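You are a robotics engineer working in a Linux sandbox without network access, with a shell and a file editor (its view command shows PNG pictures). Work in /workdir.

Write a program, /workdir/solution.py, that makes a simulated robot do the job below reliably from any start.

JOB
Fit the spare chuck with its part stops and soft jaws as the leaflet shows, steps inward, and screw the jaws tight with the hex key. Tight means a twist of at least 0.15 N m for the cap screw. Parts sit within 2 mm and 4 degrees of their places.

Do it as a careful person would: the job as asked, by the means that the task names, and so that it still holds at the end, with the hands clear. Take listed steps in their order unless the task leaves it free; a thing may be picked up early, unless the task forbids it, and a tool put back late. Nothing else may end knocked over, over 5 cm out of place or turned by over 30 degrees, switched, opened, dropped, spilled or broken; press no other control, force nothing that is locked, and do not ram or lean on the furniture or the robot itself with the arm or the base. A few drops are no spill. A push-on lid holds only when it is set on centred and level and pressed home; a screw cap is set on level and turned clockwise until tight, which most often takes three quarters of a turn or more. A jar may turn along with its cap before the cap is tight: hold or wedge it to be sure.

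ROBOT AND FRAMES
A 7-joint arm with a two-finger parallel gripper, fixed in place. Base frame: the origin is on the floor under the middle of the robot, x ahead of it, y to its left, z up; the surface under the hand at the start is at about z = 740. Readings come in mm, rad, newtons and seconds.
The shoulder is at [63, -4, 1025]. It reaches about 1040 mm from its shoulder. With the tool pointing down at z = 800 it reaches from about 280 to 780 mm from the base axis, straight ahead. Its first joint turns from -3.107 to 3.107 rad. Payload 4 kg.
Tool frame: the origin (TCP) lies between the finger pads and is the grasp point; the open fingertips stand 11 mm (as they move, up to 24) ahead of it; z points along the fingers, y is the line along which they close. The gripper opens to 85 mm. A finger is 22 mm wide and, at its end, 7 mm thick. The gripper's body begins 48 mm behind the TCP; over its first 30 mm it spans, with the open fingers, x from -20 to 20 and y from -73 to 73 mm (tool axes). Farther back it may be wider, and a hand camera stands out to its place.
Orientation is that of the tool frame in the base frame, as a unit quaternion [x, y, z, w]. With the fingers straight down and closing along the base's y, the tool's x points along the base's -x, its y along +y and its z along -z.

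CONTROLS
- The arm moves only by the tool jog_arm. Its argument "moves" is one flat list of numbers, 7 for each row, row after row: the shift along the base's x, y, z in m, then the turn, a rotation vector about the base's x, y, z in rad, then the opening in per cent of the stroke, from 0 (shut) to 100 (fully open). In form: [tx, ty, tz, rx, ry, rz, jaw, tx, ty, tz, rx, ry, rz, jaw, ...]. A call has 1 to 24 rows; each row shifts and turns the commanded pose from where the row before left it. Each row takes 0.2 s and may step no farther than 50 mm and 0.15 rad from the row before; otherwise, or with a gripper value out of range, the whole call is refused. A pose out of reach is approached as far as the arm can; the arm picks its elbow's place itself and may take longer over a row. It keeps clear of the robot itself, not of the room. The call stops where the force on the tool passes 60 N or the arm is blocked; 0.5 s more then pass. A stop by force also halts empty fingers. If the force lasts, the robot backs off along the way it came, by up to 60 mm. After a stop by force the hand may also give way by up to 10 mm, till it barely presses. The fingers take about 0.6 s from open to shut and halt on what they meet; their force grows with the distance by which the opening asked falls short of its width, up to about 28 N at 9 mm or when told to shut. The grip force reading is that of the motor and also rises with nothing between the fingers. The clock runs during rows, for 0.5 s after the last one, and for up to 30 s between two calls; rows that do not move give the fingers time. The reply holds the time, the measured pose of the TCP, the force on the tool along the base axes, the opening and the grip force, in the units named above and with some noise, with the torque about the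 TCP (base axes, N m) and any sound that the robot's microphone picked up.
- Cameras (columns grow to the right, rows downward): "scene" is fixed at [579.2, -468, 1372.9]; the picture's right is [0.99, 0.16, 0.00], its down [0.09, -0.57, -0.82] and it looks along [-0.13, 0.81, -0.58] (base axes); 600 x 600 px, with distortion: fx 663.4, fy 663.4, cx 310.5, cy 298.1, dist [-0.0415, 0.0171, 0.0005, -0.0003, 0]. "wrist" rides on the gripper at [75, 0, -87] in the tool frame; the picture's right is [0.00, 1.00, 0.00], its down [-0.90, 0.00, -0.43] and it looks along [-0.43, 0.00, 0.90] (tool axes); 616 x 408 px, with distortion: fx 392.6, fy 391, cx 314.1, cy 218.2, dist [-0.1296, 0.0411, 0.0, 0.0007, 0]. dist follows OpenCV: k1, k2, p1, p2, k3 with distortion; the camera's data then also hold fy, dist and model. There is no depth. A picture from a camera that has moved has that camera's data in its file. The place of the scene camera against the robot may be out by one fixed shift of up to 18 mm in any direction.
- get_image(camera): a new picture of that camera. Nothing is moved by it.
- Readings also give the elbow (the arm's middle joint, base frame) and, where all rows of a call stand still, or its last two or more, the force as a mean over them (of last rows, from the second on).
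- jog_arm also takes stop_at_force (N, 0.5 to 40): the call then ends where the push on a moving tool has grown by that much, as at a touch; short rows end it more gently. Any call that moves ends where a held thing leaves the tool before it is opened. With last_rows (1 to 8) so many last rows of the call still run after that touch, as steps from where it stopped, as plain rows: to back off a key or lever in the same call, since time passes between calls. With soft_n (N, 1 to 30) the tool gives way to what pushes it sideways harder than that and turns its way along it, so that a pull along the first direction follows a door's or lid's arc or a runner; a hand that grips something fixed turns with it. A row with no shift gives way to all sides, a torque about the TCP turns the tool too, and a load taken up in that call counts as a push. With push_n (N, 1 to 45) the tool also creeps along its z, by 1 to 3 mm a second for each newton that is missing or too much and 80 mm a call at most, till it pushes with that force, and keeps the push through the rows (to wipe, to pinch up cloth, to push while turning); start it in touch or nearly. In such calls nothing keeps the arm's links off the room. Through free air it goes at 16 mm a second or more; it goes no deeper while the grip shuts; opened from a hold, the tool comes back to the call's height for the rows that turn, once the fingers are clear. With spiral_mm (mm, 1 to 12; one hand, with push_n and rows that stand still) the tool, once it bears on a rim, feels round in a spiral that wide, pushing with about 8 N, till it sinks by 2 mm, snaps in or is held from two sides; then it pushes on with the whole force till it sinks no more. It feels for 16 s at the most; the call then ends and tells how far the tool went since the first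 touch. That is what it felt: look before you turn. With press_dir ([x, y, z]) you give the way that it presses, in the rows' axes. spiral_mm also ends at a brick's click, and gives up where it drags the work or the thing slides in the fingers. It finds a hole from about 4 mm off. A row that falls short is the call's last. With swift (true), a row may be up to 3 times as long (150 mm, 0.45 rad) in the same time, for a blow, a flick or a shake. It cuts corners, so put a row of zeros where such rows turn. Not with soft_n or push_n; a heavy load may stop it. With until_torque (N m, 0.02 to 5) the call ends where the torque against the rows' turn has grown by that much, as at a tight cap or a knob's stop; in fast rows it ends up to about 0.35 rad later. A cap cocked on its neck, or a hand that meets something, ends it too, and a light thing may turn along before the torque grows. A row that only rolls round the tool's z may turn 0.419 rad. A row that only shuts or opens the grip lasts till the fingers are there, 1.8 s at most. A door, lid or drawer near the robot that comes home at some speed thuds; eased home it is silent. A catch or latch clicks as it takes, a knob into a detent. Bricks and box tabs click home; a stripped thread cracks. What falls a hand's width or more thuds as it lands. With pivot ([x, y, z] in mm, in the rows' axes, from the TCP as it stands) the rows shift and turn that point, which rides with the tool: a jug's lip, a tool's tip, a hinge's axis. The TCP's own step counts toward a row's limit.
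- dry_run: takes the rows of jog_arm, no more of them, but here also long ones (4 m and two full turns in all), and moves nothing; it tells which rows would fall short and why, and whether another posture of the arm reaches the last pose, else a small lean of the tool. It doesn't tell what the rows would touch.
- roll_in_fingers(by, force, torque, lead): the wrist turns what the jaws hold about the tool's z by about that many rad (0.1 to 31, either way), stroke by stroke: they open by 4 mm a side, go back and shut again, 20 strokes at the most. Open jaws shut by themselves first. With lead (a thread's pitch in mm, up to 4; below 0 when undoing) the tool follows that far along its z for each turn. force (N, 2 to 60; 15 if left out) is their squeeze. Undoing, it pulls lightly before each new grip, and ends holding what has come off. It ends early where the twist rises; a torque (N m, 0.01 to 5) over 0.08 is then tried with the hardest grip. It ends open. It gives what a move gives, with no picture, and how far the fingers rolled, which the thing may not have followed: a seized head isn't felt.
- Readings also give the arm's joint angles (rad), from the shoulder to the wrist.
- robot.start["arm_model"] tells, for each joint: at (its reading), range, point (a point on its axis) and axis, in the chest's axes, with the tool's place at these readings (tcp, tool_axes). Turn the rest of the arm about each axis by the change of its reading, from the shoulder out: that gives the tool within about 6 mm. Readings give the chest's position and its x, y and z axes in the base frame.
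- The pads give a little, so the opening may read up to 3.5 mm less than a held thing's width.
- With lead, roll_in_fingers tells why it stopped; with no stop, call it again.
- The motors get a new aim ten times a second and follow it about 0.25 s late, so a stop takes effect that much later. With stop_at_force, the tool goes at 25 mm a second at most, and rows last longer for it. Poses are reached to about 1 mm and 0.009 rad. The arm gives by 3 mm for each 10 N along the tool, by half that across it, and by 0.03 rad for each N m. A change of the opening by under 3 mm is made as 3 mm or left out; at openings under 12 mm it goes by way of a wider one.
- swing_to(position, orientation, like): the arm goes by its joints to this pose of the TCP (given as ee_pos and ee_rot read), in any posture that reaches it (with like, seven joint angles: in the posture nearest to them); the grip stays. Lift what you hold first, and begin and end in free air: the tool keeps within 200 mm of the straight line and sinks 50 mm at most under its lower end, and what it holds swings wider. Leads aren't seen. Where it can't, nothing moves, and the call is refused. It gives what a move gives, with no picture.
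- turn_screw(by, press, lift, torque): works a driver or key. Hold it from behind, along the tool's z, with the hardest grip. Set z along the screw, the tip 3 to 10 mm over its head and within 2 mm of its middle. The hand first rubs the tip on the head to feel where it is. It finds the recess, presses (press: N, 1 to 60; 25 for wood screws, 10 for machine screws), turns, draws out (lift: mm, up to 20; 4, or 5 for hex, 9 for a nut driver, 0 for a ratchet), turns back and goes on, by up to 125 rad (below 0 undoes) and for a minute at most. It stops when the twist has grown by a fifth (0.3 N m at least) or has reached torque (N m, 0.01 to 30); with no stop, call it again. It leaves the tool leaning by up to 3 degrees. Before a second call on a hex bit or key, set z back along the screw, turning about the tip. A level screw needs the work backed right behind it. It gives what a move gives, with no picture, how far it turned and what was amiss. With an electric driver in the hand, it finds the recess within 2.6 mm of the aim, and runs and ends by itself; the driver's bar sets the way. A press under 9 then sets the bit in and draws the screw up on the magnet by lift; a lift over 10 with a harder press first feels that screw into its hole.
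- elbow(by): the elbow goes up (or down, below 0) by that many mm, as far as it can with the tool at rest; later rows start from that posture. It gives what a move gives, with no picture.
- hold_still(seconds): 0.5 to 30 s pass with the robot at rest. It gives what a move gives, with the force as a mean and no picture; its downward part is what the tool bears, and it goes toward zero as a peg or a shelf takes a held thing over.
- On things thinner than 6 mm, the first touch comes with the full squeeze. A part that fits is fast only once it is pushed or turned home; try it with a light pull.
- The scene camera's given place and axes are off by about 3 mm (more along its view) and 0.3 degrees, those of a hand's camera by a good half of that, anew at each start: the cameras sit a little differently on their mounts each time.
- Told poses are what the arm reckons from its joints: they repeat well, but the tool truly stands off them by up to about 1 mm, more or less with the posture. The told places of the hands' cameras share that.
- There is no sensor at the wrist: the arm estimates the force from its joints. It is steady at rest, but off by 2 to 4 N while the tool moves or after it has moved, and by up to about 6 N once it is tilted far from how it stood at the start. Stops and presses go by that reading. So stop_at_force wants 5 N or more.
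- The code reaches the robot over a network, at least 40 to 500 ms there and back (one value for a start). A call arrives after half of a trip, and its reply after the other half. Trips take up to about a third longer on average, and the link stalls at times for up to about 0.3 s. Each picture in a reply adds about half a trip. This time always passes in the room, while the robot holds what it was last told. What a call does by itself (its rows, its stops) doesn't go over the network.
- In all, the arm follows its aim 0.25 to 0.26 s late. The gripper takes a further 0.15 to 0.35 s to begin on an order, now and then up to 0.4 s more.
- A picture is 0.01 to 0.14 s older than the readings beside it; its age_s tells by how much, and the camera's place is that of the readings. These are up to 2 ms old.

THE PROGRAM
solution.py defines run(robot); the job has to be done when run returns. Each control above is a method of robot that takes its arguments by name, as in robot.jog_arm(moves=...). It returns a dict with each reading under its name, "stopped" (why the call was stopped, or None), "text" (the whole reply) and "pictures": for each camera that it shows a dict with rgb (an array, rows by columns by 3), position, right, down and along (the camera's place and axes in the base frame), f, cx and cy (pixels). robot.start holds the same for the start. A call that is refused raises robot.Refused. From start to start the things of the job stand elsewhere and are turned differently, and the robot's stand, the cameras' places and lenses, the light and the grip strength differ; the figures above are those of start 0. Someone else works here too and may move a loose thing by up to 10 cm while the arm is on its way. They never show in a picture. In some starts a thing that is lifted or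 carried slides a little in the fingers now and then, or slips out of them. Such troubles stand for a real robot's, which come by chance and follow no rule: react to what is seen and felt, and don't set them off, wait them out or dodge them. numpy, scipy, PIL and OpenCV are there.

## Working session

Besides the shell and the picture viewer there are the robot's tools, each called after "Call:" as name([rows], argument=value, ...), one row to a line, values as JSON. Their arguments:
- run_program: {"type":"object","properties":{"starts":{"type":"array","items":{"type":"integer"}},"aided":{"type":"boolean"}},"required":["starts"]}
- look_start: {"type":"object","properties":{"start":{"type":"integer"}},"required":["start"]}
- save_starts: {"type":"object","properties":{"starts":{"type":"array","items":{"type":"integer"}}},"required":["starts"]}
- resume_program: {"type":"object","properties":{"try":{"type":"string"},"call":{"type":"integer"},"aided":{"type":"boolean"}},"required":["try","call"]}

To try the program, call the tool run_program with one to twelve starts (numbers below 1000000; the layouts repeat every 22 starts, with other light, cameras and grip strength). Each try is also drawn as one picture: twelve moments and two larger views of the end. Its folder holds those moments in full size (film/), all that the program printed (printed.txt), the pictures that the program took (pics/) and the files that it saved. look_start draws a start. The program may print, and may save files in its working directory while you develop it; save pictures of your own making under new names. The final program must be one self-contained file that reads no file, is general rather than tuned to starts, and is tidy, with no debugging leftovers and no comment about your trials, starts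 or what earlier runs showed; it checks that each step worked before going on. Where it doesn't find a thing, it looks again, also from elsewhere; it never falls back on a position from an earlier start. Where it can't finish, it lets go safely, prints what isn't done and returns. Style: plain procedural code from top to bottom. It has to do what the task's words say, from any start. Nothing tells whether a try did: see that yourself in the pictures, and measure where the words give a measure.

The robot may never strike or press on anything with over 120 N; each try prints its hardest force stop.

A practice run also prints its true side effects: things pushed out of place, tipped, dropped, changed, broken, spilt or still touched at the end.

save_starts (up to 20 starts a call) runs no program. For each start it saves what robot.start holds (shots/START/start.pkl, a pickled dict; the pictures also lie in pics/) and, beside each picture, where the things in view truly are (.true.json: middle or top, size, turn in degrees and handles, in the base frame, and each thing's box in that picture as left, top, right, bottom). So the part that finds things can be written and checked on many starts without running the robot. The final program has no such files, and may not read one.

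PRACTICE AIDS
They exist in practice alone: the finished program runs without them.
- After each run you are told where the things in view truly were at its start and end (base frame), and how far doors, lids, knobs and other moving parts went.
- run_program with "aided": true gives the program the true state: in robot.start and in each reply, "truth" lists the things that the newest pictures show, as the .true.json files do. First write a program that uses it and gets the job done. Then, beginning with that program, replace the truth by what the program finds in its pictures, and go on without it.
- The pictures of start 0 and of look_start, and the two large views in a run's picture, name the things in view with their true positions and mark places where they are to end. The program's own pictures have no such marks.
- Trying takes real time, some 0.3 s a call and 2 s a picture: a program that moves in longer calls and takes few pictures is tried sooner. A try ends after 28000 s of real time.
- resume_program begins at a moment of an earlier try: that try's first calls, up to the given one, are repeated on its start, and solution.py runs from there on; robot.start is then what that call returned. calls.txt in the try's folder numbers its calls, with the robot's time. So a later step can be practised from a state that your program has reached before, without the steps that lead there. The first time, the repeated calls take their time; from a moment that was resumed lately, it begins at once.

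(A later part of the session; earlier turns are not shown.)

```bash
cd /workdir && cat dev/p2_vision.py
```

```text
# ---------------------------------------------------------------- pictures

MOUNT = frame([75, 0, -87], np.array([[0, -0.9023, -0.4311], [1, 0, 0], [0, -0.4311, 0.9023]]))
LAYER_SCALE = 4096
# For each colour: the layers in which its outline is sought, with the weights of a rise and a fall outward.
CONTRASTS = {'black': [('grey', 1, 0.8)], 'bright': [('tan', 1, 0), ('grey', 0.3, 0.6)],
             'red': [('unred', 1, 0)], 'blue': [('tan', 1, 0)]}
COLOURS = {'stop': ('black', 'black'), 'screw': ('black', 'black'), 'jaw': ('bright', 'bright'), 'key': ('black', 'red'),
           'key block': ('blue',), 'stop block': ('blue',), 'screw block': ('blue',)}


def project(pic, points, pose=None):
    pose = pic['pose'] if pose is None else pose
    q = (points - pose[:3, 3]) @ pose[:3, :3]
    depth = np.maximum(q[..., 2], 1.0)
    x, y = np.clip(q[..., 0] / depth, -3, 3), np.clip(q[..., 1] / depth, -3, 3)
    k1, k2, p1, p2, k3 = pic['dist']
    r2 = np.minimum(x * x + y * y, 1.5)
    bend = 1 + r2 * (k1 + r2 * (k2 + r2 * k3))
    bent = [x * bend + 2 * p1 * x * y + p2 * (r2 + 2 * x * x), y * bend + p1 * (r2 + 2 * y * y) + 2 * p2 * x * y]
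    return np.stack(bent, -1) * pic['focus'] + pic['centre']


def sample(layer, uv):
    if uv.size == 0:
        return np.zeros(uv.shape[:-1])
    grid = uv.astype(np.float32).reshape(len(uv), -1, 2)
    return cv2.remap(layer, grid, None, cv2.INTER_LINEAR).reshape(uv.shape[:-1]) / np.float32(LAYER_SCALE)


def blur(layer, sigma):
    return cv2.GaussianBlur(layer, (0, 0), sigma)


def paint_hull(layer, uv, value):
    cv2.fillConvexPoly(layer, cv2.convexHull(np.round(uv * 16).astype(np.int32)), value, shift=4)


def develop(shot, trim=np.eye(4), opening=None):
    """A camera's picture with its pose and lens, and colour layers measured against the bare table."""
    u, _, vt = np.linalg.svd(np.c_[shot['right'], shot['down'], shot['along']])
    told = frame(shot['position'], u @ vt)
    pic = {'told': told, 'pose': told @ trim, 'focus': np.array([shot['f'], shot.get('fy', shot['f'])]),
           'centre': np.array([shot['cx'], shot['cy']]), 'dist': shot.get('dist', [0] * 5)}
    rgb = np.asarray(shot['rgb'], np.float32)
    clear = np.zeros(rgb.shape[:2], np.float32)
    clear[3:-3, 3:-3] = 1
    if opening is not None:
        for part in finger_parts(opening):
            paint_hull(clear, project(pic, corners(part), MOUNT @ trim), 0)
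        clear = cv2.erode(clear, np.ones((7, 7)))
    soft = blur(rgb, 0.7)
    logs, light = np.log(soft + 6), np.log(soft.mean(2) + 6)
    warm, rosy = logs[..., 0] - logs[..., 2], logs[..., 0] - logs[..., 1]
    wood = (warm > 0.3) & (warm < 0.9) & (rosy > 0.08) & (rosy < 0.45) & (light > 4)
    usual = [np.median(a[wood]) for a in (light, warm, rosy)] if wood.sum() > 2000 else [4.95, 0.5, 0.22]
    shade, warm, rosy = light - usual[0], warm - usual[1], rosy - usual[2]
    level = np.exp(usual[0])
    cold, dark = ramp(-warm, 0.15, 0.33), ramp(-shade, 0.65, 1.05)
    blue, red = ramp(-warm, 0.8, 1.05), ramp(rosy, 0.25, 0.5)
    plain = (1 - blue) * (1 - red)
    layers = {'open': clear, 'shade': shade, 'warm': warm, 'grey': rgb.mean(2) / level, 'blue': blue, 'red': red,
              'tan': (soft[..., 0] * np.exp(-usual[1]) - soft[..., 2]) / level * 1.5,
              'unred': (soft[..., 1] - soft[..., 0] * np.exp(-usual[2])) / level,
              'wood': (1 - cold) * (1 - dark) * plain * clear,
              'black': np.maximum(cold, dark) * plain * ramp(-shade, -0.1, 0.3) * clear,
              'bright': cold * plain * ramp(shade, -0.7, -0.35),
              'handle': cv2.dilate(blur(red, 1.0), np.ones((3, 3)))}
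    return dict(pic, **{name: (layer * LAYER_SCALE).astype(np.int16) for name, layer in layers.items()})


def trace(pic, contrasts, uv, normals, reach):
    """The steepest step along each normal within reach pixels: its offset and its height."""
    steps = np.arange(-reach - 1, reach + 1.01, 0.5)
    line = uv[:, None] + steps[:, None] * normals[:, None]
    side = (normals @ [[0, 1], [-1, 0]])[:, None]
    rise = 0
    for layer, up, down in contrasts:
        profile = sum(sample(pic[layer], line + k * side) for k in (-1, 0, 1)) / 3
        change = profile[:, 2:] - profile[:, :-2]
        rise = rise + np.maximum(up * change, -down * change)
    k = (rise * (1 - 0.4 * (steps[1:-1] / reach) ** 2))[:, 1:-1].argmax(1) + 1
    before, peak, after = (rise[np.arange(len(k)), k + i] for i in (-1, 0, 1))
    between = np.clip(0.25 * (before - after) / np.minimum(before - 2 * peak + after, -1e-6), -0.5, 0.5)
    return steps[k + 1] + between, peak


def in_sight(pic, points, solid):
    """Which points lie in the picture, with neither a finger nor one of these solids before them."""
    if len(points) == 0:
        return np.zeros(0, bool)
    ways = unit(pic['pose'][:3, 3] - points)[:, None] * np.r_[4:40:4, 40:110:9][:, None] + points[:, None]
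    blocked = distance(solid, ways.reshape(-1, 3)).reshape(len(points), -1).min(1) < 0.8
    return (sample(pic['open'], project(pic, points)) > 0.99) & ~blocked


def outline(pic, thing):
    """For each part, points on the thing's outline (of a box: on its upper face) and their outward normals."""
    hulls = []
    for part in SHAPES[thing['kind']]:
        points = apply(thing['T'], corners(part))
        if part[0] == BOX:
            points = points[np.argsort(points[:, 2])[4:]]
        uv = project(pic, points)
        order = cv2.convexHull(uv.astype(np.float32), clockwise=False, returnPoints=False).ravel()
        sides = np.roll(uv[order], -1, 0) - uv[order]
        hulls.append((points[order], uv[order], np.linalg.norm(sides, axis=1), unit(sides) @ [[0, -1], [1, 0]]))
    found = []
    for i, (points, uv, lengths, normals) in enumerate(hulls):
        ends = np.cumsum(lengths)
        along = np.arange(1.0, ends[-1], max(2.0, ends[-1] / 120))
        k = np.searchsorted(ends, along)
        back = ((ends[k] - along) / lengths[k])[:, None]
        spots = points[k] * back + np.roll(points, -1, 0)[k] * (1 - back)
        keep = np.full(len(spots), True)
        for _, other, _, outward in hulls[:i] + hulls[i + 1:]:
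            keep &= ((project(pic, spots)[:, None] - other) * outward).sum(2).max(1) > 1.0
        found.append((spots[keep], normals[k][keep]))
    return found


def edges(pic, thing, solid, reach):
    """A thing's visible edge points and what the picture shows at them."""
    if thing['kind'] == 'chuck':
        return chuck_marks(pic, thing['T'], solid, reach)
    rows, total = [], 0
    for (points, normals), colour in zip(outline(pic, thing), COLOURS[thing['kind']]):
        seen = in_sight(pic, points, solid)
        if colour != 'red':
            seen &= sample(pic['handle'], project(pic, points)) < 0.5
        points, normals, total = points[seen], normals[seen], total + len(seen)
        uv = project(pic, points)
        offset, rise = trace(pic, CONTRASTS[colour], uv, normals, reach)
        rows.append((points, normals, uv + offset[:, None] * normals, offset, rise, sample(pic[colour], uv - 2.5 * normals)))
    mark = dict(zip(('points', 'normals', 'uv', 'offset', 'rise', 'filled'), map(np.concatenate, zip(*rows))))
    return dict(mark, pic=pic, share=len(mark['points']) / max(total, 1))


def edge_misses(mark, points, pose=None):
    good = mark['rise'] > 0.035
    return ((project(mark['pic'], points[good], pose) - mark['uv'][good]) * mark['normals'][good]).sum(1)


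def fit(thing, pics, solid, spread, reaches, axes=None):
    """The thing moved onto its edges in the pictures. spread: how far it may shift and turn in the frame axes."""
    axes = frame(middle(thing)) if axes is None else axes
    first, change = thing['T'], np.zeros(6)

    def pose(x):
        return axes @ frame(x[:3], rot(x[3:])) @ inverse(axes) @ first

    for reach in reaches:
        marks = [edges(pic, thing, solid, reach) for pic in pics]
        undo = inverse(thing['T'])

        def misses(x):
            return np.concatenate([edge_misses(mark, apply(pose(x) @ undo, mark['points'])) for mark in marks])

        change = adjust(misses, np.array(spread) + 1e-6, max(reach / 5, 0.5), change)
        thing = dict(thing, T=pose(change))
    return thing


def agreement(thing, pics, solid):
    """How well the pictures show the thing there (0 to 1), and how many whole views of it they add up to."""
    marks = [edges(pic, thing, solid, 3) for pic in pics]
    offset, rise, filled = (np.concatenate([m[name] for m in marks]) for name in ('offset', 'rise', 'filled'))
    if len(offset) == 0:
        return 0.0, 0.0
    hits = ramp(rise, 0.02, 0.06) * ramp(-np.abs(offset), -2.0, -0.8)
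    return float(hits.mean() * ramp(filled.mean(), 0.2, 0.75)), sum(mark['share'] for mark in marks)


# ---------------------------------------------------------------- the chuck and the hand camera

def plan_grid(pic, area, z):
    """Where the cells of a level map at height z lie in the picture. area: x0, y0, cell size, columns, rows."""
    x0, y0, cell, columns, rows = area
    x, y = np.meshgrid(*[start + cell * np.arange(n, dtype=np.float32) for start, n in ((x0, columns), (y0, rows))])
    points = np.dstack([x, y, np.full(x.shape, z)]).astype(np.float32)
    return project(pic, points, pic['pose'].astype(np.float32)).astype(np.float32)


def peaks(score_at, turns, area, least, radius, most):
    """The best local maxima over the maps that score_at gives for these turns, as (score, x, y, turn)."""
    x0, y0, cell, columns, rows = area
    best, which = np.zeros((2, rows, columns), np.float32)
    for turn in turns:
        score = score_at(turn)
        which[score > best] = turn
        best = np.maximum(best, score)
    top = (best >= cv2.dilate(best, np.ones((2 * int(radius / cell) + 1,) * 2))) & (best > least)
    return sorted(((best[j, i], x0 + i * cell, y0 + j * cell, float(which[j, i])) for j, i in np.argwhere(top)),
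                  reverse=True)[:most]


def chuck_guesses(pic, z):
    """Poses at which the picture shows something like a bright face with three dark bars, the best first."""
    area = (-600.0, -1000.0, 2.5, 680, 800)
    uv = plan_grid(pic, area, z)
    seen = sample(pic['open'], uv) > 0.99
    if not seen.any():
        return []
    view = sample(pic['shade'], uv)
    view[~seen] = view[seen].mean()
    x, y = np.meshgrid(*[np.arange(-31, 32) * 2.5] * 2)
    ring = ((np.hypot(x, y) < 74) & (np.hypot(x, y) > 20)).astype(np.float32)
    ring /= ring.sum()
    contrast = np.sqrt(np.maximum(cv2.filter2D(view ** 2, -1, ring) - cv2.filter2D(view, -1, ring) ** 2, 0) + 0.01)

    def score_at(turn):
        face = np.ones(x.shape)
        for a in turn + np.arange(3) * 2 * np.pi / 3:
            u, w = x * np.cos(a) + y * np.sin(a), np.abs(y * np.cos(a) - x * np.sin(a))
            face[((u > 26) & (w < 14.5)) | (np.hypot(u + 35, w) < 5)] = 0
            face[((u > 27) & (u < 44) & (w < 4)) | ((u > 66) & (w < 14))] = 0.6
        face -= (face * ring).sum()
        return cv2.filter2D(view, -1, face * ring / np.sqrt((face ** 2 * ring).sum())) / contrast * seen

    return [frame([px, py, z], rot_z(turn))
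            for _, px, py, turn in peaks(score_at, np.radians(np.arange(0, 120, 6)), area, 0.35, 75, 4)]


def straight(a, b, outward, count, sign):
    """Edge model rows: point, direction along, direction outward, and whether outside is brighter."""
    share = (np.arange(count)[:, None] + 0.5) / count
    rest = np.r_[unit(np.subtract(b, a, dtype=float)), outward, sign]
    return np.c_[np.array(a) * (1 - share) + np.array(b) * share, np.tile(rest, (count, 1))]


def rectangle(x0, x1, y, z, counts, sign):
    return np.vstack([straight([x0 + 1.5, s * y, z], [x1 - 1.5, s * y, z], [0, s, 0], counts[0], sign) for s in (1, -1)]
                     + [straight([x, 1.5 - y, z], [x, y - 1.5, z], [s, 0, 0], counts[1], sign)
                        for x, s in ((x0, -1), (x1, 1))])


def arc(x, radius, z, turns, sign):
    out = np.c_[np.cos(turns), np.sin(turns), 0 * turns]
    return np.c_[out * radius + [x, 0, z], np.cross(UP, out), out, np.full(len(turns), sign)]


def chuck_edges():
    master = rectangle(26, 79, 15, 5.06, (16, 8), 1)
    third = np.vstack([arc(0, 80.1, -1.2, np.radians(np.linspace(20, 100, 24)), -1),
                       arc(-35.06, 5.26, -0.5, np.arange(12) * np.pi / 6, 1), master[master[:, 0] < 66],
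                       rectangle(27.4, 43.75, 3.73, 8.5, (7, 3), -1), rectangle(66.4, 73.85, 13.8, 8.5, (3, 12), -1)])
    return np.vstack([np.c_[third[:, :9] @ np.kron(np.eye(3), T[:3, :3].T), third[:, 9]] for T in THIRDS])


def open_finger_edges():
    x, tip, y, outer = 9.6, 9.6, 41.9, 50.2
    return np.vstack([row for s in (1, -1) for row in (
        straight([-8, s * y, tip], [8, s * y, tip], [0, 0, 1], 10, 1),
        straight([-x, s * y, tip - 3], [-x, s * y, tip - 25], [-1, 0, 0], 12, 1),
        straight([x, s * (y + 1.5), tip], [x, s * (outer - 1.5), tip], [0, 0, 1], 5, 1),
        straight([x, s * outer, tip - 2], [x, s * outer, tip - 9], [0, s, 0], 5, 1))])


def model_marks(pic, model, T, reach, pose=None):
    """What the picture shows at the rows of an edge model that stands at T."""
    points = apply(T, model[:, :3])
    uv = project(pic, points, pose)
    along, outward = (project(pic, points + 0.2 * model[:, k:k + 3] @ T[:3, :3].T, pose) - uv for k in (3, 6))
    normals = unit(along) @ [[0, 1], [-1, 0]]
    normals *= np.sign((normals * outward).sum(1) * model[:, 9])[:, None]
    offset, rise = trace(pic, [('grey', 1, 0)], uv, normals, reach)
    return {'pic': pic, 'points': points, 'normals': normals, 'uv': uv + offset[:, None] * normals,
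            'offset': offset, 'rise': rise, 'filled': np.ones(len(uv)), 'share': min(len(uv) / 100, 1)}


def chuck_marks(pic, chuck, solid, reach):
    """The chuck's edges whose side walls are hidden from the camera, and the rims of its holes."""
    model = chuck_edges()
    away = ((apply(inverse(chuck), pic['pose'][:3, 3]) - model[:, :3]) * model[:, 6:9]).sum(1) < 0
    usable = (away | (model[:, 2] == -0.5)) & in_sight(pic, apply(chuck, model[:, :3]), solid)
    return model_marks(pic, model[usable], chuck, reach)


def calibrate(chuck, trim, pics, reaches):
    """The chuck's pose and the hand camera's offset on its mount that best suit these pictures,
    which were taken with the fingers wide open."""
    for reach in reaches:
        for pic in pics:
            pic['pose'] = pic['told'] @ trim
        faces = [chuck_marks(pic, chuck, solids([]), reach) for pic in pics]
        fingers = [model_marks(pic, open_finger_edges(), np.eye(4), max(reach, 4), MOUNT @ trim) for pic in pics]
        start = np.r_[0, 0, 0, 0, trim[:3, 3], rot_vector(trim[:3, :3])]

        def poses(x):
            return chuck @ frame(x[:3], rot_z(x[3])), frame(x[4:7], rot(x[7:]))

        def misses(x):
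            T, offset = poses(x)
            motion = T @ inverse(chuck)
            return np.concatenate([edge_misses(m, apply(motion, m['points']), m['pic']['told'] @ offset) for m in faces]
                                  + [edge_misses(m, m['points'], MOUNT @ offset) for m in fingers])

        chuck, trim = poses(adjust(misses, [20, 20, 10, 0.1] + [1.5] * 3 + [0.002] * 3, max(reach / 4, 0.6), start))
    for pic in pics:
        pic['pose'] = pic['told'] @ trim
    return chuck, trim


def chuck_agreement(pic, chuck):
    mark = chuck_marks(pic, chuck, solids([]), 3)
    return ((mark['rise'] > 0.05) & (np.abs(mark['offset']) < 1.2)).sum() / max(len(mark['rise']), 100)


def square_to_plate(chuck, pics):
    """The chuck's pose turned by thirds so that its y runs through the lugs of its black plate."""
    spots = [(x, y, -49) for x in (-76, 76) for y in (-76, 76)] + [(x, y, -52) for x in (-8, 8) for y in (-102, 102)]

    def blackness(T):
        return sum(sample(pic['black'], project(pic, apply(T, spots))).sum() for pic in pics)

    return max((chuck @ third for third in THIRDS), key=blackness)
```

```bash
cd /workdir && cat dev/p3_find.py dev/p5_survey.py
```

```text
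# ---------------------------------------------------------------- finding the things on the table

LYING = {'stop': rot_y(np.pi / 2), 'screw': rot_y(np.radians(85.0)), 'key': rot_y(np.radians(86.5)) @ rot_z(np.pi / 2)}
ON_SIDE = rot([np.pi / 2, 0, 0])
# How each kind may rest: its turn, and the heights above the table of what it may rest on.
RESTS = {
    'key block': [(np.eye(3), [0])], 'stop block': [(np.eye(3), [0])], 'screw block': [(np.eye(3), [0])],
    'key': [(np.eye(3), [6])],
    'jaw': [(np.eye(3), [0, 12])],
    'stop': [(np.eye(3), [0, 9, 12]), (LYING['stop'], [0, 12])],
    'screw': [(np.eye(3), [0, 6, 12]), (LYING['screw'], [0, 12])],
}
BLOCKS = ['key block', 'stop block', 'screw block']
COUNTS = {'key block': 1, 'stop block': 1, 'screw block': 1, 'key': 1, 'jaw': 3, 'stop': 3, 'screw': 3}


def resting(kind, turn, spot):
    """A thing turned so, with its middle over the spot and its lowest point at the spot's height."""
    points = all_corners(kind) @ turn.T
    centre = (points.min(0) + points.max(0)) / 2
    return {'kind': kind, 'T': frame(spot - [centre[0], centre[1], points[:, 2].min()], turn)}


def area_round(points, margin, cell):
    low, high = np.min(points, 0)[:2] - margin, np.max(points, 0)[:2] + margin
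    return (low[0], low[1], cell) + tuple(int(n) + 1 for n in (high - low) / cell)


def edge_field(layers, floor):
    """Edge directions as doubled angles (complex), with a length near 1 on any clear edge."""
    slopes = [cv2.Scharr(a, -1, 1, 0) / 32 + 1j * cv2.Scharr(a, -1, 0, 1) / 32 for a in layers]
    return sum(g * g for g in slopes) / (sum(np.abs(g) ** 2 for g in slopes) + floor ** 2)


def plan_maps(pics, area, z, filling, known):
    """Edges and filling of the level plane at height z as the pictures show them on average."""
    field, filled, count = 0, 0, 0
    for pic in pics:
        clear = pic['open'].copy()
        for thing in known:
            for part in SHAPES[thing['kind']]:
                points = apply(thing['T'], corners(part))
                if points[:, 2].max() > z + 2 and thing['kind'] != 'leaflet':
                    paint_hull(clear, project(pic, np.maximum(points, [-np.inf, -np.inf, z])), 0)
        uv = plan_grid(pic, area, z)
        seen = (sample(clear, uv) > 0.99).astype(np.float32)
        field = field + seen * edge_field([sample(pic['shade'], uv), 1.3 * sample(pic['warm'], uv)], 0.05)
        filled, count = filled + seen * sample(pic[filling], uv), count + seen
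    return field / np.maximum(count, 1.3), filled / np.maximum(count, 1.3)


def stencil(thing, cell, size):
    """A thing seen from straight above, on a small map centred on the origin."""
    mask = np.zeros((4 * size, 4 * size), np.float32)
    for part in SHAPES[thing['kind']]:
        paint_hull(mask, apply(thing['T'], corners(part))[:, :2] * 4 / cell + 2 * size - 0.5, 1)
    return cv2.resize(mask, (size, size), interpolation=cv2.INTER_AREA)


def guesses(kind, turn, floor, pics, area, known):
    """Poses at which the pictures show something with the top view of this kind, resting so."""
    points = apply(resting(kind, turn, floor * UP)['T'], all_corners(kind))
    lying = kind in LYING and abs(turn[2, 2]) < 0.5
    field, filled = plan_maps(pics, area, points[:, 2].mean() if lying else points[:, 2].max(), COLOURS[kind][-1], known)
    size = 2 * int(np.hypot(*points[:, :2].T).max() / area[2]) + 7

    def score_at(yaw):
        mask = stencil(resting(kind, rot_z(yaw) @ turn, floor * UP), area[2], size)
        rim = edge_field([blur(mask, 0.7)], 0.3)
        edged = cv2.filter2D(field.real, -1, rim.real) + cv2.filter2D(field.imag, -1, rim.imag)
        return np.maximum(edged, 0) / np.abs(rim).sum() * cv2.filter2D(filled, -1, mask / mask.sum())

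    yaws = np.arange(36 if lying else 1 if kind in ('stop', 'screw') else 18) * np.pi / 18
    return [resting(kind, rot_z(yaw + flip) @ turn, np.array([x, y, floor]))
            for _, x, y, yaw in peaks(score_at, yaws, area, 0.13, 8, 2 * COUNTS[kind] + 2)
            for flip in ([0, np.pi] if kind == 'jaw' else [0])]


def clash(thing, solid):
    """How deep a thing reaches into the solids, leaving out the half that may stand in a hole."""
    points = np.vstack([skin(part, 6) for part in SHAPES[thing['kind']]])
    return -distance(solid, apply(thing['T'], points[points[:, 2] > points[:, 2].max() / 2])).min()


def on_table(job, points, margin=0.0):
    return all(cv2.pointPolygonTest(job['table'], (float(p[0]), float(p[1])), True) > margin
               for p in np.reshape(points, (-1, 3)))


def find(job, pics, kinds, area, known, rests=RESTS):
    """The things of these kinds that the pictures show in the area, besides the known ones."""
    solid = solids(known)
    seen = []
    for kind in kinds:
        for turn, floors in rests[kind]:
            for floor in floors:
                for thing in guesses(kind, turn, job['top'] + floor, pics, area, known):
                    foot = middle(thing) * FLAT + (job['top'] + floor) * UP
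                    borne = floor == 0 or kind == 'key' or distance(solid, foot[None])[0] < 6
                    if not borne or not on_table(job, foot) or clash(thing, solid) > 6:
                        continue
                    tilt = 0.03 if kind == 'key' else 0
                    thing = fit(thing, pics, solid, [4, 4, 0, tilt, tilt, 0.15], (6, 4, 3))
                    score, views = agreement(thing, pics, solid)
                    seen.append(dict(thing, score=score * min(1.0, 0.4 + 0.4 * views)))
    found = []
    for thing in sorted(seen, key=lambda t: -t['score']):
        count = sum(other['kind'] == thing['kind'] for other in known + found)
        if thing['score'] > 0.45 and count < COUNTS[thing['kind']] and clash(thing, solids(known + found)) < 2.5:
            found.append(thing)
    return found


def table_outline(pics, chuck, top):
    """The outline of the wooden top that the chuck stands on, as far as the pictures show it."""
    area = x0, y0, cell, _, _ = area_round([chuck[:3, 3]], 800, 5.0)
    grids = [(pic, plan_grid(pic, area, top)) for pic in pics]
    wood = sum(sample(pic['wood'], uv) for pic, uv in grids)
    wood /= np.maximum(sum(sample(pic['open'], uv) for pic, uv in grids), 0.9)
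    solid = cv2.morphologyEx((wood > 0.6).astype(np.uint8), cv2.MORPH_OPEN, np.ones((5, 5)))
    _, labels = cv2.connectedComponents(solid)
    middle_cell = int(800 / cell)
    near = labels[middle_cell - 40:middle_cell + 40, middle_cell - 40:middle_cell + 40]
    cells = np.argwhere(np.isin(labels, near[near > 0]))[:, ::-1]
    return cv2.convexHull((cells * cell + [x0, y0]).astype(np.float32))


def find_leaflet(pics, chuck, top):
    """A list with the leaflet's board, which leans back from a straight lower edge behind the chuck."""
    area = area_round([apply(chuck, [230, 0, 0])], 500, 4.0)
    grids = [(pic, plan_grid(pic, area, top)) for pic in pics]
    wood = np.max([sample(pic['wood'], uv) for pic, uv in grids], 0)
    board = np.max([sample(pic['open'], uv) for pic, uv in grids], 0) * (1 - 2 * wood)
    x, y = np.meshgrid(*[np.arange(-65, 66) * 4.0] * 2)

    def score_at(yaw):
        u, w = x * np.cos(yaw) + y * np.sin(yaw), np.abs(y * np.cos(yaw) - x * np.sin(yaw))
        band = ((np.abs(u) < 20) & (w < 240)) * np.where((u > 0) & (w < 210), 1.0, -1.0)
        score = np.minimum(*[cv2.filter2D(board, -1, band * side / side.sum()) for side in (band > 0, band < 0)])
        return (score + cv2.filter2D(board, -1, band / np.abs(band).sum())) / 2

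    yaws = bearing(chuck[:3, 0]) + np.radians(np.arange(-30, 31, 2))
    poses = [frame([px, py, top], rot_z(yaw) @ rot_y(0.52)) for _, px, py, yaw in peaks(score_at, yaws, area, 0.3, 60, 6)]
    return [{'kind': 'leaflet', 'T': T} for T in poses if 80 < apply(inverse(chuck), T[:3, 3])[0] < 380][:1]


def chuck_things(chuck):
    return [{'kind': 'chuck', 'T': chuck}] + [{'kind': 'master jaw', 'T': chuck @ third} for third in THIRDS]


def find_all(job, pics, known, points, margin):
    """All loose things within the margin of these points: the large ones first, as they hide the small ones."""
    found = []
    for kinds, cell in ((BLOCKS, 3.0), (['key', 'jaw'], 2.0), (['stop', 'screw'], 1.5)):
        found += find(job, pics, kinds, area_round(points, margin, cell), known + found)
    return found


# ---------------------------------------------------------------- looking round

CAMERA_LEAN = np.arcsin(0.4311)
TABLE_HEIGHT = 740.0


def look(job):
    """A picture from the hand's camera, taken at rest."""
    order(job, 'hold_still', seconds=0.5)
    shot = job['robot'].get_image(camera='wrist')['pictures']['wrist']
    return develop(shot, job['trim'], job['reading']['gripper_width'])


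def look_at(job, target, away, yaw, slant=0.0):
    """A list with a picture of the target, taken as nearly as can be from that far away with its top toward yaw
    and its axis slanted that way from straight down; an empty one if the hand cannot get there."""
    options, solid = [], obstacles(job)
    for more in (0, -0.2, 0.2, -0.45, 0.45, 0.7):
        for turn in yaw + np.array([0, -0.5, 0.5, -1, 1, wrap(outward(target) - yaw)]):
            R = hand_axes(turn, CAMERA_LEAN + slant + more)
            T = frame(target - R @ (away * MOUNT[:3, 2] + MOUNT[:3, 3]), R)
            options.append((posture(T)[0] + 3 * abs(more) + abs(turn - yaw), T))
    for cost, T in sorted(options, key=lambda option: option[0]):
        if cost < np.inf and room(job, solid, T, hand_skin(FULL_OPENING)) > 30:
            travel(job, T)
            return [look(job)]
    return []


def locate_chuck(job):
    """The chuck's rough pose: suggested by the scene camera or sought all round, and confirmed from above."""
    face = job['top'] + CHUCK_HEIGHT
    scene = develop(job['robot'].start['pictures']['scene'])
    spots = [T[:3, 3] for T in chuck_guesses(scene, face) if 250 < np.linalg.norm((T[:3, 3] - SHOULDER)[:2]) < 800]
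    spots += [SHOULDER * FLAT + 540 * heading(a) + face * UP for a in (0, 0.6, 1.2, -0.6, -1.2, 0.3, 0.9, -0.3, -0.9)]
    for spot in spots:
        slant = np.arctan(max(np.linalg.norm((spot - SHOULDER)[:2]) - 480, 0) / 380)
        for pic in look_at(job, spot, 380 / np.cos(slant), outward(spot), slant):
            for guess in chuck_guesses(pic, face)[:2]:
                chuck, _ = calibrate(guess, job['trim'], [pic], (8, 5, 3))
                if chuck_agreement(pic, chuck) > 0.55:
                    pics = [pic] + look_at(job, chuck[:3, 3], 330, outward(chuck[:3, 3]))
                    return square_to_plate(calibrate(chuck, job['trim'], pics, (6, 4, 3))[0], pics)
    raise RuntimeError('the chuck was not found')


def sweep(job, chuck, depths, sides):
    """Pictures from above a grid of spots that is laid out in the chuck's frame."""
    spots = [apply(chuck, [x, y, -CHUCK_HEIGHT]) for k, x in enumerate(depths) for y in sides[::(-1) ** k]]
    return [pic for spot in spots for pic in look_at(job, spot, 360, bearing(chuck[:3, 0]))]


def survey(job):
    """Find the chuck, calibrate the hand's camera on it, and find the table, the leaflet and all loose things."""
    set_fingers(job, FULL_OPENING)
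    chuck = locate_chuck(job)
    pics = sweep(job, chuck, (85, -120), (420, 210, 0, -210, -420))
    job['things'] = find_leaflet(pics, chuck, job['top']) + chuck_things(chuck)
    views = [(260, 0, 0), (200, 1, 0), (220, 2, -CAMERA_LEAN), (220, 0, -CAMERA_LEAN), (220, -2, -CAMERA_LEAN)]
    close = [pic for away, turn, slant in views
             for pic in look_at(job, chuck[:3, 3], away, outward(chuck[:3, 3]) + turn, slant)]
    chuck, job['trim'] = calibrate(chuck, job['trim'], close + pics, (8, 6, 4, 2, 2))
    job['top'] = chuck[2, 3] - CHUCK_HEIGHT
    job['table'] = table_outline(pics, chuck, job['top'])
    job['things'] = chuck_things(chuck) + find_leaflet(pics, chuck, job['top'])
    job['chuck'] = job['things'][0]
    job['things'] += find_all(job, pics + close[:1], job['things'], job['table'][:, 0], 0)
    back = ((job['table'][:, 0] - chuck[:2, 3]) @ chuck[:2, 0]).max()
    job['things'].append({'kind': 'wall', 'T': chuck @ frame([max(back - 40, 260), 0, -CHUCK_HEIGHT])})
```

```bash
cd /workdir && cat dev/p4_arm.py dev/z_debug.py tmp/x1.py tmp/lib.py tmp/replay.py
```

```text
# ---------------------------------------------------------------- the arm's reach and room

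SHOULDER = np.array([60.0, 0.0, 1025.0])
UPPER_ARM, FOREARM, HAND = 420.9, 314.4, 309.5
MAST = np.array([-56.0, 165.0])
FULL_OPENING = 85.0


def tool_at(q):
    upper = rot_z(q[0]) @ rot_y(q[1])
    fore = upper @ rot_z(-q[2]) @ rot_y(q[3])
    hand = fore @ rot_z(-q[4]) @ rot_y(q[5]) @ rot_z(np.pi - q[6])
    return frame(SHOULDER + upper @ [0, -11.8, UPPER_ARM] + fore @ [0, 12.8, FOREARM] + HAND * hand[:, 2], hand)


def span(T):
    """How far the wrist is from the shoulder."""
    return np.linalg.norm(backed(T, HAND)[:3, 3] - SHOULDER)


def outward(point):
    return bearing(point - SHOULDER)


def posture(T, near=None):
    """The easiest elbow-up joint angles for this tool pose, as (cost, angles); the cost is inf out of reach."""
    wrist, length = backed(T, HAND)[:3, 3] - SHOULDER, span(T)
    best = (np.inf, None)
    if not 270 < length < 729:
        return best
    q4 = np.arccos((length ** 2 - UPPER_ARM ** 2 - FOREARM ** 2) / (2 * UPPER_ARM * FOREARM))
    along = wrist / length
    above = unit(UP - along * along[2])
    beside = np.array([-along[1], along[0], 0]) / np.hypot(along[0], along[1])
    lift = np.arcsin(FOREARM * np.sin(q4) / length)
    for swivel in (0, -0.25, 0.25, -0.5, 0.5, -0.8, 0.8):
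        cost = abs(swivel) + max(length - 695, 0) / 25
        if cost >= best[0]:
            break
        upper = along * np.cos(lift) + np.sin(lift) * (above * np.cos(swivel) + beside * np.sin(swivel))
        q1, q2 = bearing(upper), np.arccos(upper[2])
        if upper[:2] @ along[:2] < 0:
            q1, q2 = wrap(q1 + np.pi), -q2
        A = rot_z(q1) @ rot_y(q2)
        q3 = -bearing(A.T @ (wrist - UPPER_ARM * upper))
        M = (A @ rot_z(-q3) @ rot_y(q4)).T @ T[:3, :3] @ rot_z(np.pi)
        q5, q6, q7 = -bearing(M[:, 2]), np.arccos(np.clip(M[2, 2], -1, 1)), -np.arctan2(M[2, 1], -M[2, 0])
        if abs(q5) > np.pi / 2:
            q5, q6, q7 = wrap(q5 + np.pi), -q6, wrap(q7 + np.pi)
        q = np.array([q1, q2, q3, q4, q5, q6, q7])
        elbow = UPPER_ARM * upper
        links = SHOULDER + np.vstack([np.linspace(0 * elbow, elbow, 8), np.linspace(elbow, wrist, 8)])
        if abs(q6) > 1.95 or abs(q7) > 2.85 or np.linalg.norm(links[:, :2] - MAST, axis=1).min() < 114:
            continue
        cost += 3 * max(0.35 - abs(q6), 0) + 2 * max(abs(q7) - 2.5, 0) + 0.3 * max(abs(q3) - 0.6, 0)
        cost += 0 if near is None else 0.7 * np.abs(q - near).max()
        if cost < best[0]:
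            best = (cost, q)
    return best


@lru_cache(maxsize=None)
def hand_skin(opening):
    return np.vstack([skin(part, 4 if part[4] < 12 else 7) for part in finger_parts(opening)]
                     + [skin(part, 12) for part in HAND_BODY])


def load_skin(kind, grip):
    return apply(grip, np.vstack([skin(part, 5) for part in SHAPES[kind]]))


def room(job, solid, T, points):
    """How far these points of a tool at T are from the solids and the table."""
    points = apply(T, points)
    return min(distance(solid, points).min(), points[:, 2].min() - job['top'] + 1.0)


def obstacles(job, but=None):
    return solids([thing for thing in job['things'] if thing is not but and thing is not job['held']])


# ---------------------------------------------------------------- moving

def tool_pose(job):
    return frame(job['reading']['ee_pos'], Rotation.from_quat(job['reading']['ee_rot']).as_matrix())


def order(job, control, **arguments):
    """Give the robot one order, keep its reading and make sure that what it held is still in its fingers."""
    reading = job['reading'] = getattr(job['robot'], control)(**arguments)
    held = job['held']
    if held is not None:
        held['T'] = tool_pose(job) @ held['grip']
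        if abs(reading['gripper_width'] - held['width']) > 3.5:
            raise RuntimeError(f"the {held['kind']} slipped")
    return reading['stopped']


def send_rows(job, rows, **options):
    jaw = 100 * job['opening'] / FULL_OPENING
    for first in range(0, len(rows), 24):
        moves = [float(value) for row in rows[first:first + 24] for value in (*(row[:3] / 1000), *row[3:], jaw)]
        stopped = order(job, 'jog_arm', moves=moves, **options)
        if stopped:
            return stopped
    return None


def rows_to(job, goal, step):
    here = tool_pose(job)
    way = np.r_[goal[:3, 3] - here[:3, 3], rot_vector(goal[:3, :3] @ here[:3, :3].T)]
    count = int(max(np.linalg.norm(way[:3]) / step, np.linalg.norm(way[3:]) / 0.1)) + 1
    return [way / count] * count + [np.zeros(6)]


def jog(job, goal, step=20.0):
    """Move the tool in a straight line through free air."""
    stopped = send_rows(job, rows_to(job, goal, step))
    if stopped and apart_in_space(tool_pose(job), goal) > 8:
        raise RuntimeError(f'the arm stopped: {stopped}')


def jog_exactly(job, goal):
    jog(job, goal)
    if apart_in_space(tool_pose(job), goal) > 0.25:
        jog(job, goal)


def feel(job, goal, force=7.0, step=3.0):
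    """Move the tool slowly toward the goal until it touches something. Returns how far short it stays."""
    send_rows(job, rows_to(job, goal, step), stop_at_force=force)
    return apart_in_space(tool_pose(job), goal)


def set_fingers(job, opening):
    if opening != job['opening']:
        job['opening'] = opening
        send_rows(job, [np.zeros(6)])


def raised(q, rise):
    """A posture like q with the tool higher, and nearer to the robot where the reach asks for that."""
    T = tool_at(q)
    for pull in range(0, 200, 25):
        higher = posture(shifted(T, rise * UP - pull * heading(outward(T[:3, 3]))), q)[1]
        if higher is not None:
            return higher
    return q


def between(a, b, step):
    return list(np.linspace(a, b, int(np.abs(b - a).max() / step) + 2)[1:])


def route(job, end):
    """Postures that lead from the present one to end with the hand and its load clear of everything."""
    start, held, solid = np.array(job['reading']['joint angles']), job['held'], obstacles(job)
    points = hand_skin(round(job['reading']['gripper_width']))[::2]
    if held is not None:
        points = np.vstack([points, load_skin(held['kind'], held['grip'])])
    needed = min(22, *[room(job, solid, tool_at(q), points) - 2 for q in (start, end)])
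    routes = []
    for rise in (0, 40, 90, 160, 240):
        stations = [start, raised(start, rise), raised(end, rise), end] if rise else [start, end]
        path = [q for a, b in zip(stations, stations[1:]) for q in between(a, b, 0.04)]
        routes.append((min(room(job, solid, tool_at(q), points) for q in path), stations))
        if routes[-1][0] >= needed:
            break
    gap, stations = max(routes, key=lambda r: r[0])
    if gap < min(needed, 5):
        raise RuntimeError('no clear way for the hand')
    return stations


def swings(stations, most_tilt):
    """The route cut into short swings."""
    for a, b in zip(stations, stations[1:]):
        downs = np.array([tool_at(q)[2, :3] for q in np.linspace(a, b, 15)])
        tilt = np.linalg.norm(np.diff(downs, axis=0), axis=1).sum()
        yield from np.linspace(a, b, int(max(tilt / most_tilt, abs(b[0] - a[0]) / 0.8)) + 2)[1:]


def travel(job, goal):
    """Take the hand through free air to a pose that is itself in free air."""
    end = posture(goal)[1]
    if end is None:
        raise RuntimeError('out of reach')
    path = list(swings(route(job, end), 0.33 if job['held'] else 1.2))
    for q in path:
        T = goal if q is path[-1] else tool_at(q)
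        try:
            stopped = order(job, 'swing_to', position=T[:3, 3].tolist(), like=q.tolist(),
                            orientation=Rotation.from_matrix(T[:3, :3]).as_quat().tolist())
        except job['robot'].Refused:
            stopped = True
        if stopped:
            jog(job, T, 30)


# ================================================================ development harness (not in the final program)
import builtins, pickle, time, types, traceback
np.set_printoptions(suppress=True, linewidth=250, precision=2)
REC = {'n': 0, 'pic': 0, 'truth': {}}
def log(*a): builtins.print(*a, file=open('log.txt', 'a'))
def print(*a): builtins.print(*a); log('PRINT', *a)
def wrap_robot(robot):
    def make(name):
        def call(**k):
            REC['n'] += 1
            short = {a: (f'{len(v)//7} rows' if a == 'moves' else np.round(v, 2).tolist() if isinstance(v, list) else v) for a, v in k.items() if a not in ('orientation', 'like')}
            try: r = getattr(robot, name)(**k)
            except robot.Refused as e:
                log(f"#{REC['n']} {name} {short} like {np.round(k.get('like', []), 2)} REFUSED {e}"); pickle.dump((name, k, str(e)), open('record.pkl', 'ab')); raise
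            pickle.dump((name, k, r), open('record.pkl', 'ab'))
            if name == 'get_image':
                REC['truth'] = r.get('truth') or []; log(f"#{REC['n']} picture {REC['pic']}"); REC['pic'] += 1
            elif name != 'hold_still' or k['seconds'] > 0.5:
                extra = {a: r[a] for a in ('stopped', 'heard', 'turned', 'the tool went since the first touch', 'mean force') if r.get(a) is not None and (a != 'mean force' or 'stop_at_force' in k or 'push_n' in k or name == 'hold_still')}
                log(f"#{REC['n']} t{r['t']} {name} {short} -> {r['ee_pos']} w{r['gripper_width']} F{r['force']} T{r['torque']} q{np.round(r['joint angles'], 2).tolist()}", extra or '')
            return r
        return call
    pickle.dump(('start', {}, robot.start), open('record.pkl', 'wb'))
    return types.SimpleNamespace(start=robot.start, Refused=robot.Refused, **{n: make(n) for n in ('jog_arm', 'swing_to', 'get_image', 'hold_still', 'turn_screw', 'dry_run', 'elbow', 'roll_in_fingers')})
TRUE_NAME = {'stop': 'part stop', 'screw': 'cap screw', 'jaw': 'soft jaw', 'key': 'hex key'}
def tell(t):
    m = middle(t); T = t['T']
    c = [u for u in REC['truth'] if u['name'] == TRUE_NAME.get(t['kind'], t['kind']) and np.linalg.norm(m - u['centre']) < 25]
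    tr = min(c, key=lambda u: np.linalg.norm(m - u['centre'])) if c else None
    return f"{t['kind']} mid {m} yaw {np.degrees(bearing(T[:3, 0])):.1f} tilt {np.degrees(np.arccos(np.clip(T[2, 2], -1, 1))):.1f} score {t.get('score', 0):.2f}" + (f" TRUE {tr['centre']} yaw {tr['yaw']} tilt {tr['tilt']} z {tr['foot_top_z']}" if tr else '')

def run(robot):
    robot = wrap_robot(robot)
    job = {'robot': robot, 'reading': robot.start, 'opening': FULL_OPENING, 'trim': np.eye(4), 'top': TABLE_HEIGHT, 'things': [], 'held': None}
    try: survey(job)
    except Exception: print(traceback.format_exc())
    for t in job['things']: log(tell(t))
    pickle.dump({k: v for k, v in job.items() if k != 'robot'}, open('job.pkl', 'wb'))
import pickle, glob, time, sys, os
for _f in sorted(glob.glob('/workdir/dev/p[0-9]_*.py')): exec(compile(open(_f).read(),_f,'exec'))
np.set_printoptions(suppress=True,linewidth=200,precision=2)
def loadpic(f,trim=np.eye(4),opening=None):
    r=pickle.load(open(f,'rb')); shot=r['pictures']['wrist']
    p=develop(shot,trim,opening if opening is not None else r['arm']['gripper_width']); p['rgb']=shot['rgb']; p['truth']=r.get('truth'); return p
def draw(pic,things,sc=2,col=(0,255,0),marks=None,im=None):
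    if im is None: im=cv2.resize(pic['rgb'][:,:,::-1],None,fx=sc,fy=sc,interpolation=cv2.INTER_CUBIC)
    for t in things:
        for part in SHAPES[t['kind']]:
            uv=(project(pic,apply(t['T'],corners(part)))+0.5)*sc-0.5
            cv2.polylines(im,[cv2.convexHull(np.round(uv*16).astype(np.int32))],True,col,1,cv2.LINE_AA,4)
    for m in marks or []:
        for uv in m['uv']: cv2.circle(im,tuple(np.round(((uv+0.5)*sc-0.5)*16).astype(int)),20,(0,255,255),-1,cv2.LINE_AA,4)
    return im
def crop(pic,im,p,sc,r):
    uv=(project(pic,np.array(p,float))+0.5)*sc
    return cv2.getRectSubPix(im,(int(2*r*sc),int(2*r*sc)),(float(uv[0]),float(uv[1])))
def grid(ims,cols,f='tmp/a.png'):
    ims=list(ims)
    while len(ims)%cols: ims.append(np.zeros_like(ims[0]))
    cv2.imwrite(f,np.vstack([np.hstack(ims[i:i+cols]) for i in range(0,len(ims),cols)]))
def records(d):
    out=[]
    with open(d+'/record.pkl','rb') as f:
        while True:
            try: out.append(pickle.load(f))
            except EOFError: break
    return out
NAME={'part stop':'stop','cap screw':'screw','soft jaw':'jaw','hex key':'key'}
def sdir(s): return glob.glob(f'/workdir/runs/01[56]_start{s}')[0]
"replay a recorded run offline: python tmp/replay.py RUNDIR [source files]"
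import sys,os,pickle,types,resource,time
d=os.path.abspath(sys.argv[1]); src=''.join(open(f).read() for f in (sys.argv[2:] or [d+'/solution.py']))
os.makedirs('/workdir/tmp/rp',exist_ok=True); os.chdir('/workdir/tmp/rp')
if os.path.exists('log.txt'): os.remove('log.txt')
f=open(d+'/record.pkl','rb')
class Refused(Exception): pass
def make(name):
    def call(**k):
        n,kk,r=pickle.load(f); assert n==name,(n,name)
        if isinstance(r,str): raise Refused(r)
        return r
    return call
robot=types.SimpleNamespace(start=pickle.load(f)[2],Refused=Refused,**{n:make(n) for n in ('jog_arm','swing_to','get_image','hold_still','turn_screw')})
G={}; exec(compile(src,'solution','exec'),G); t=time.process_time()
try: G['run'](robot)
finally: print('peak MB',resource.getrusage(0).ru_maxrss/1024,'cpu',time.process_time()-t)
```

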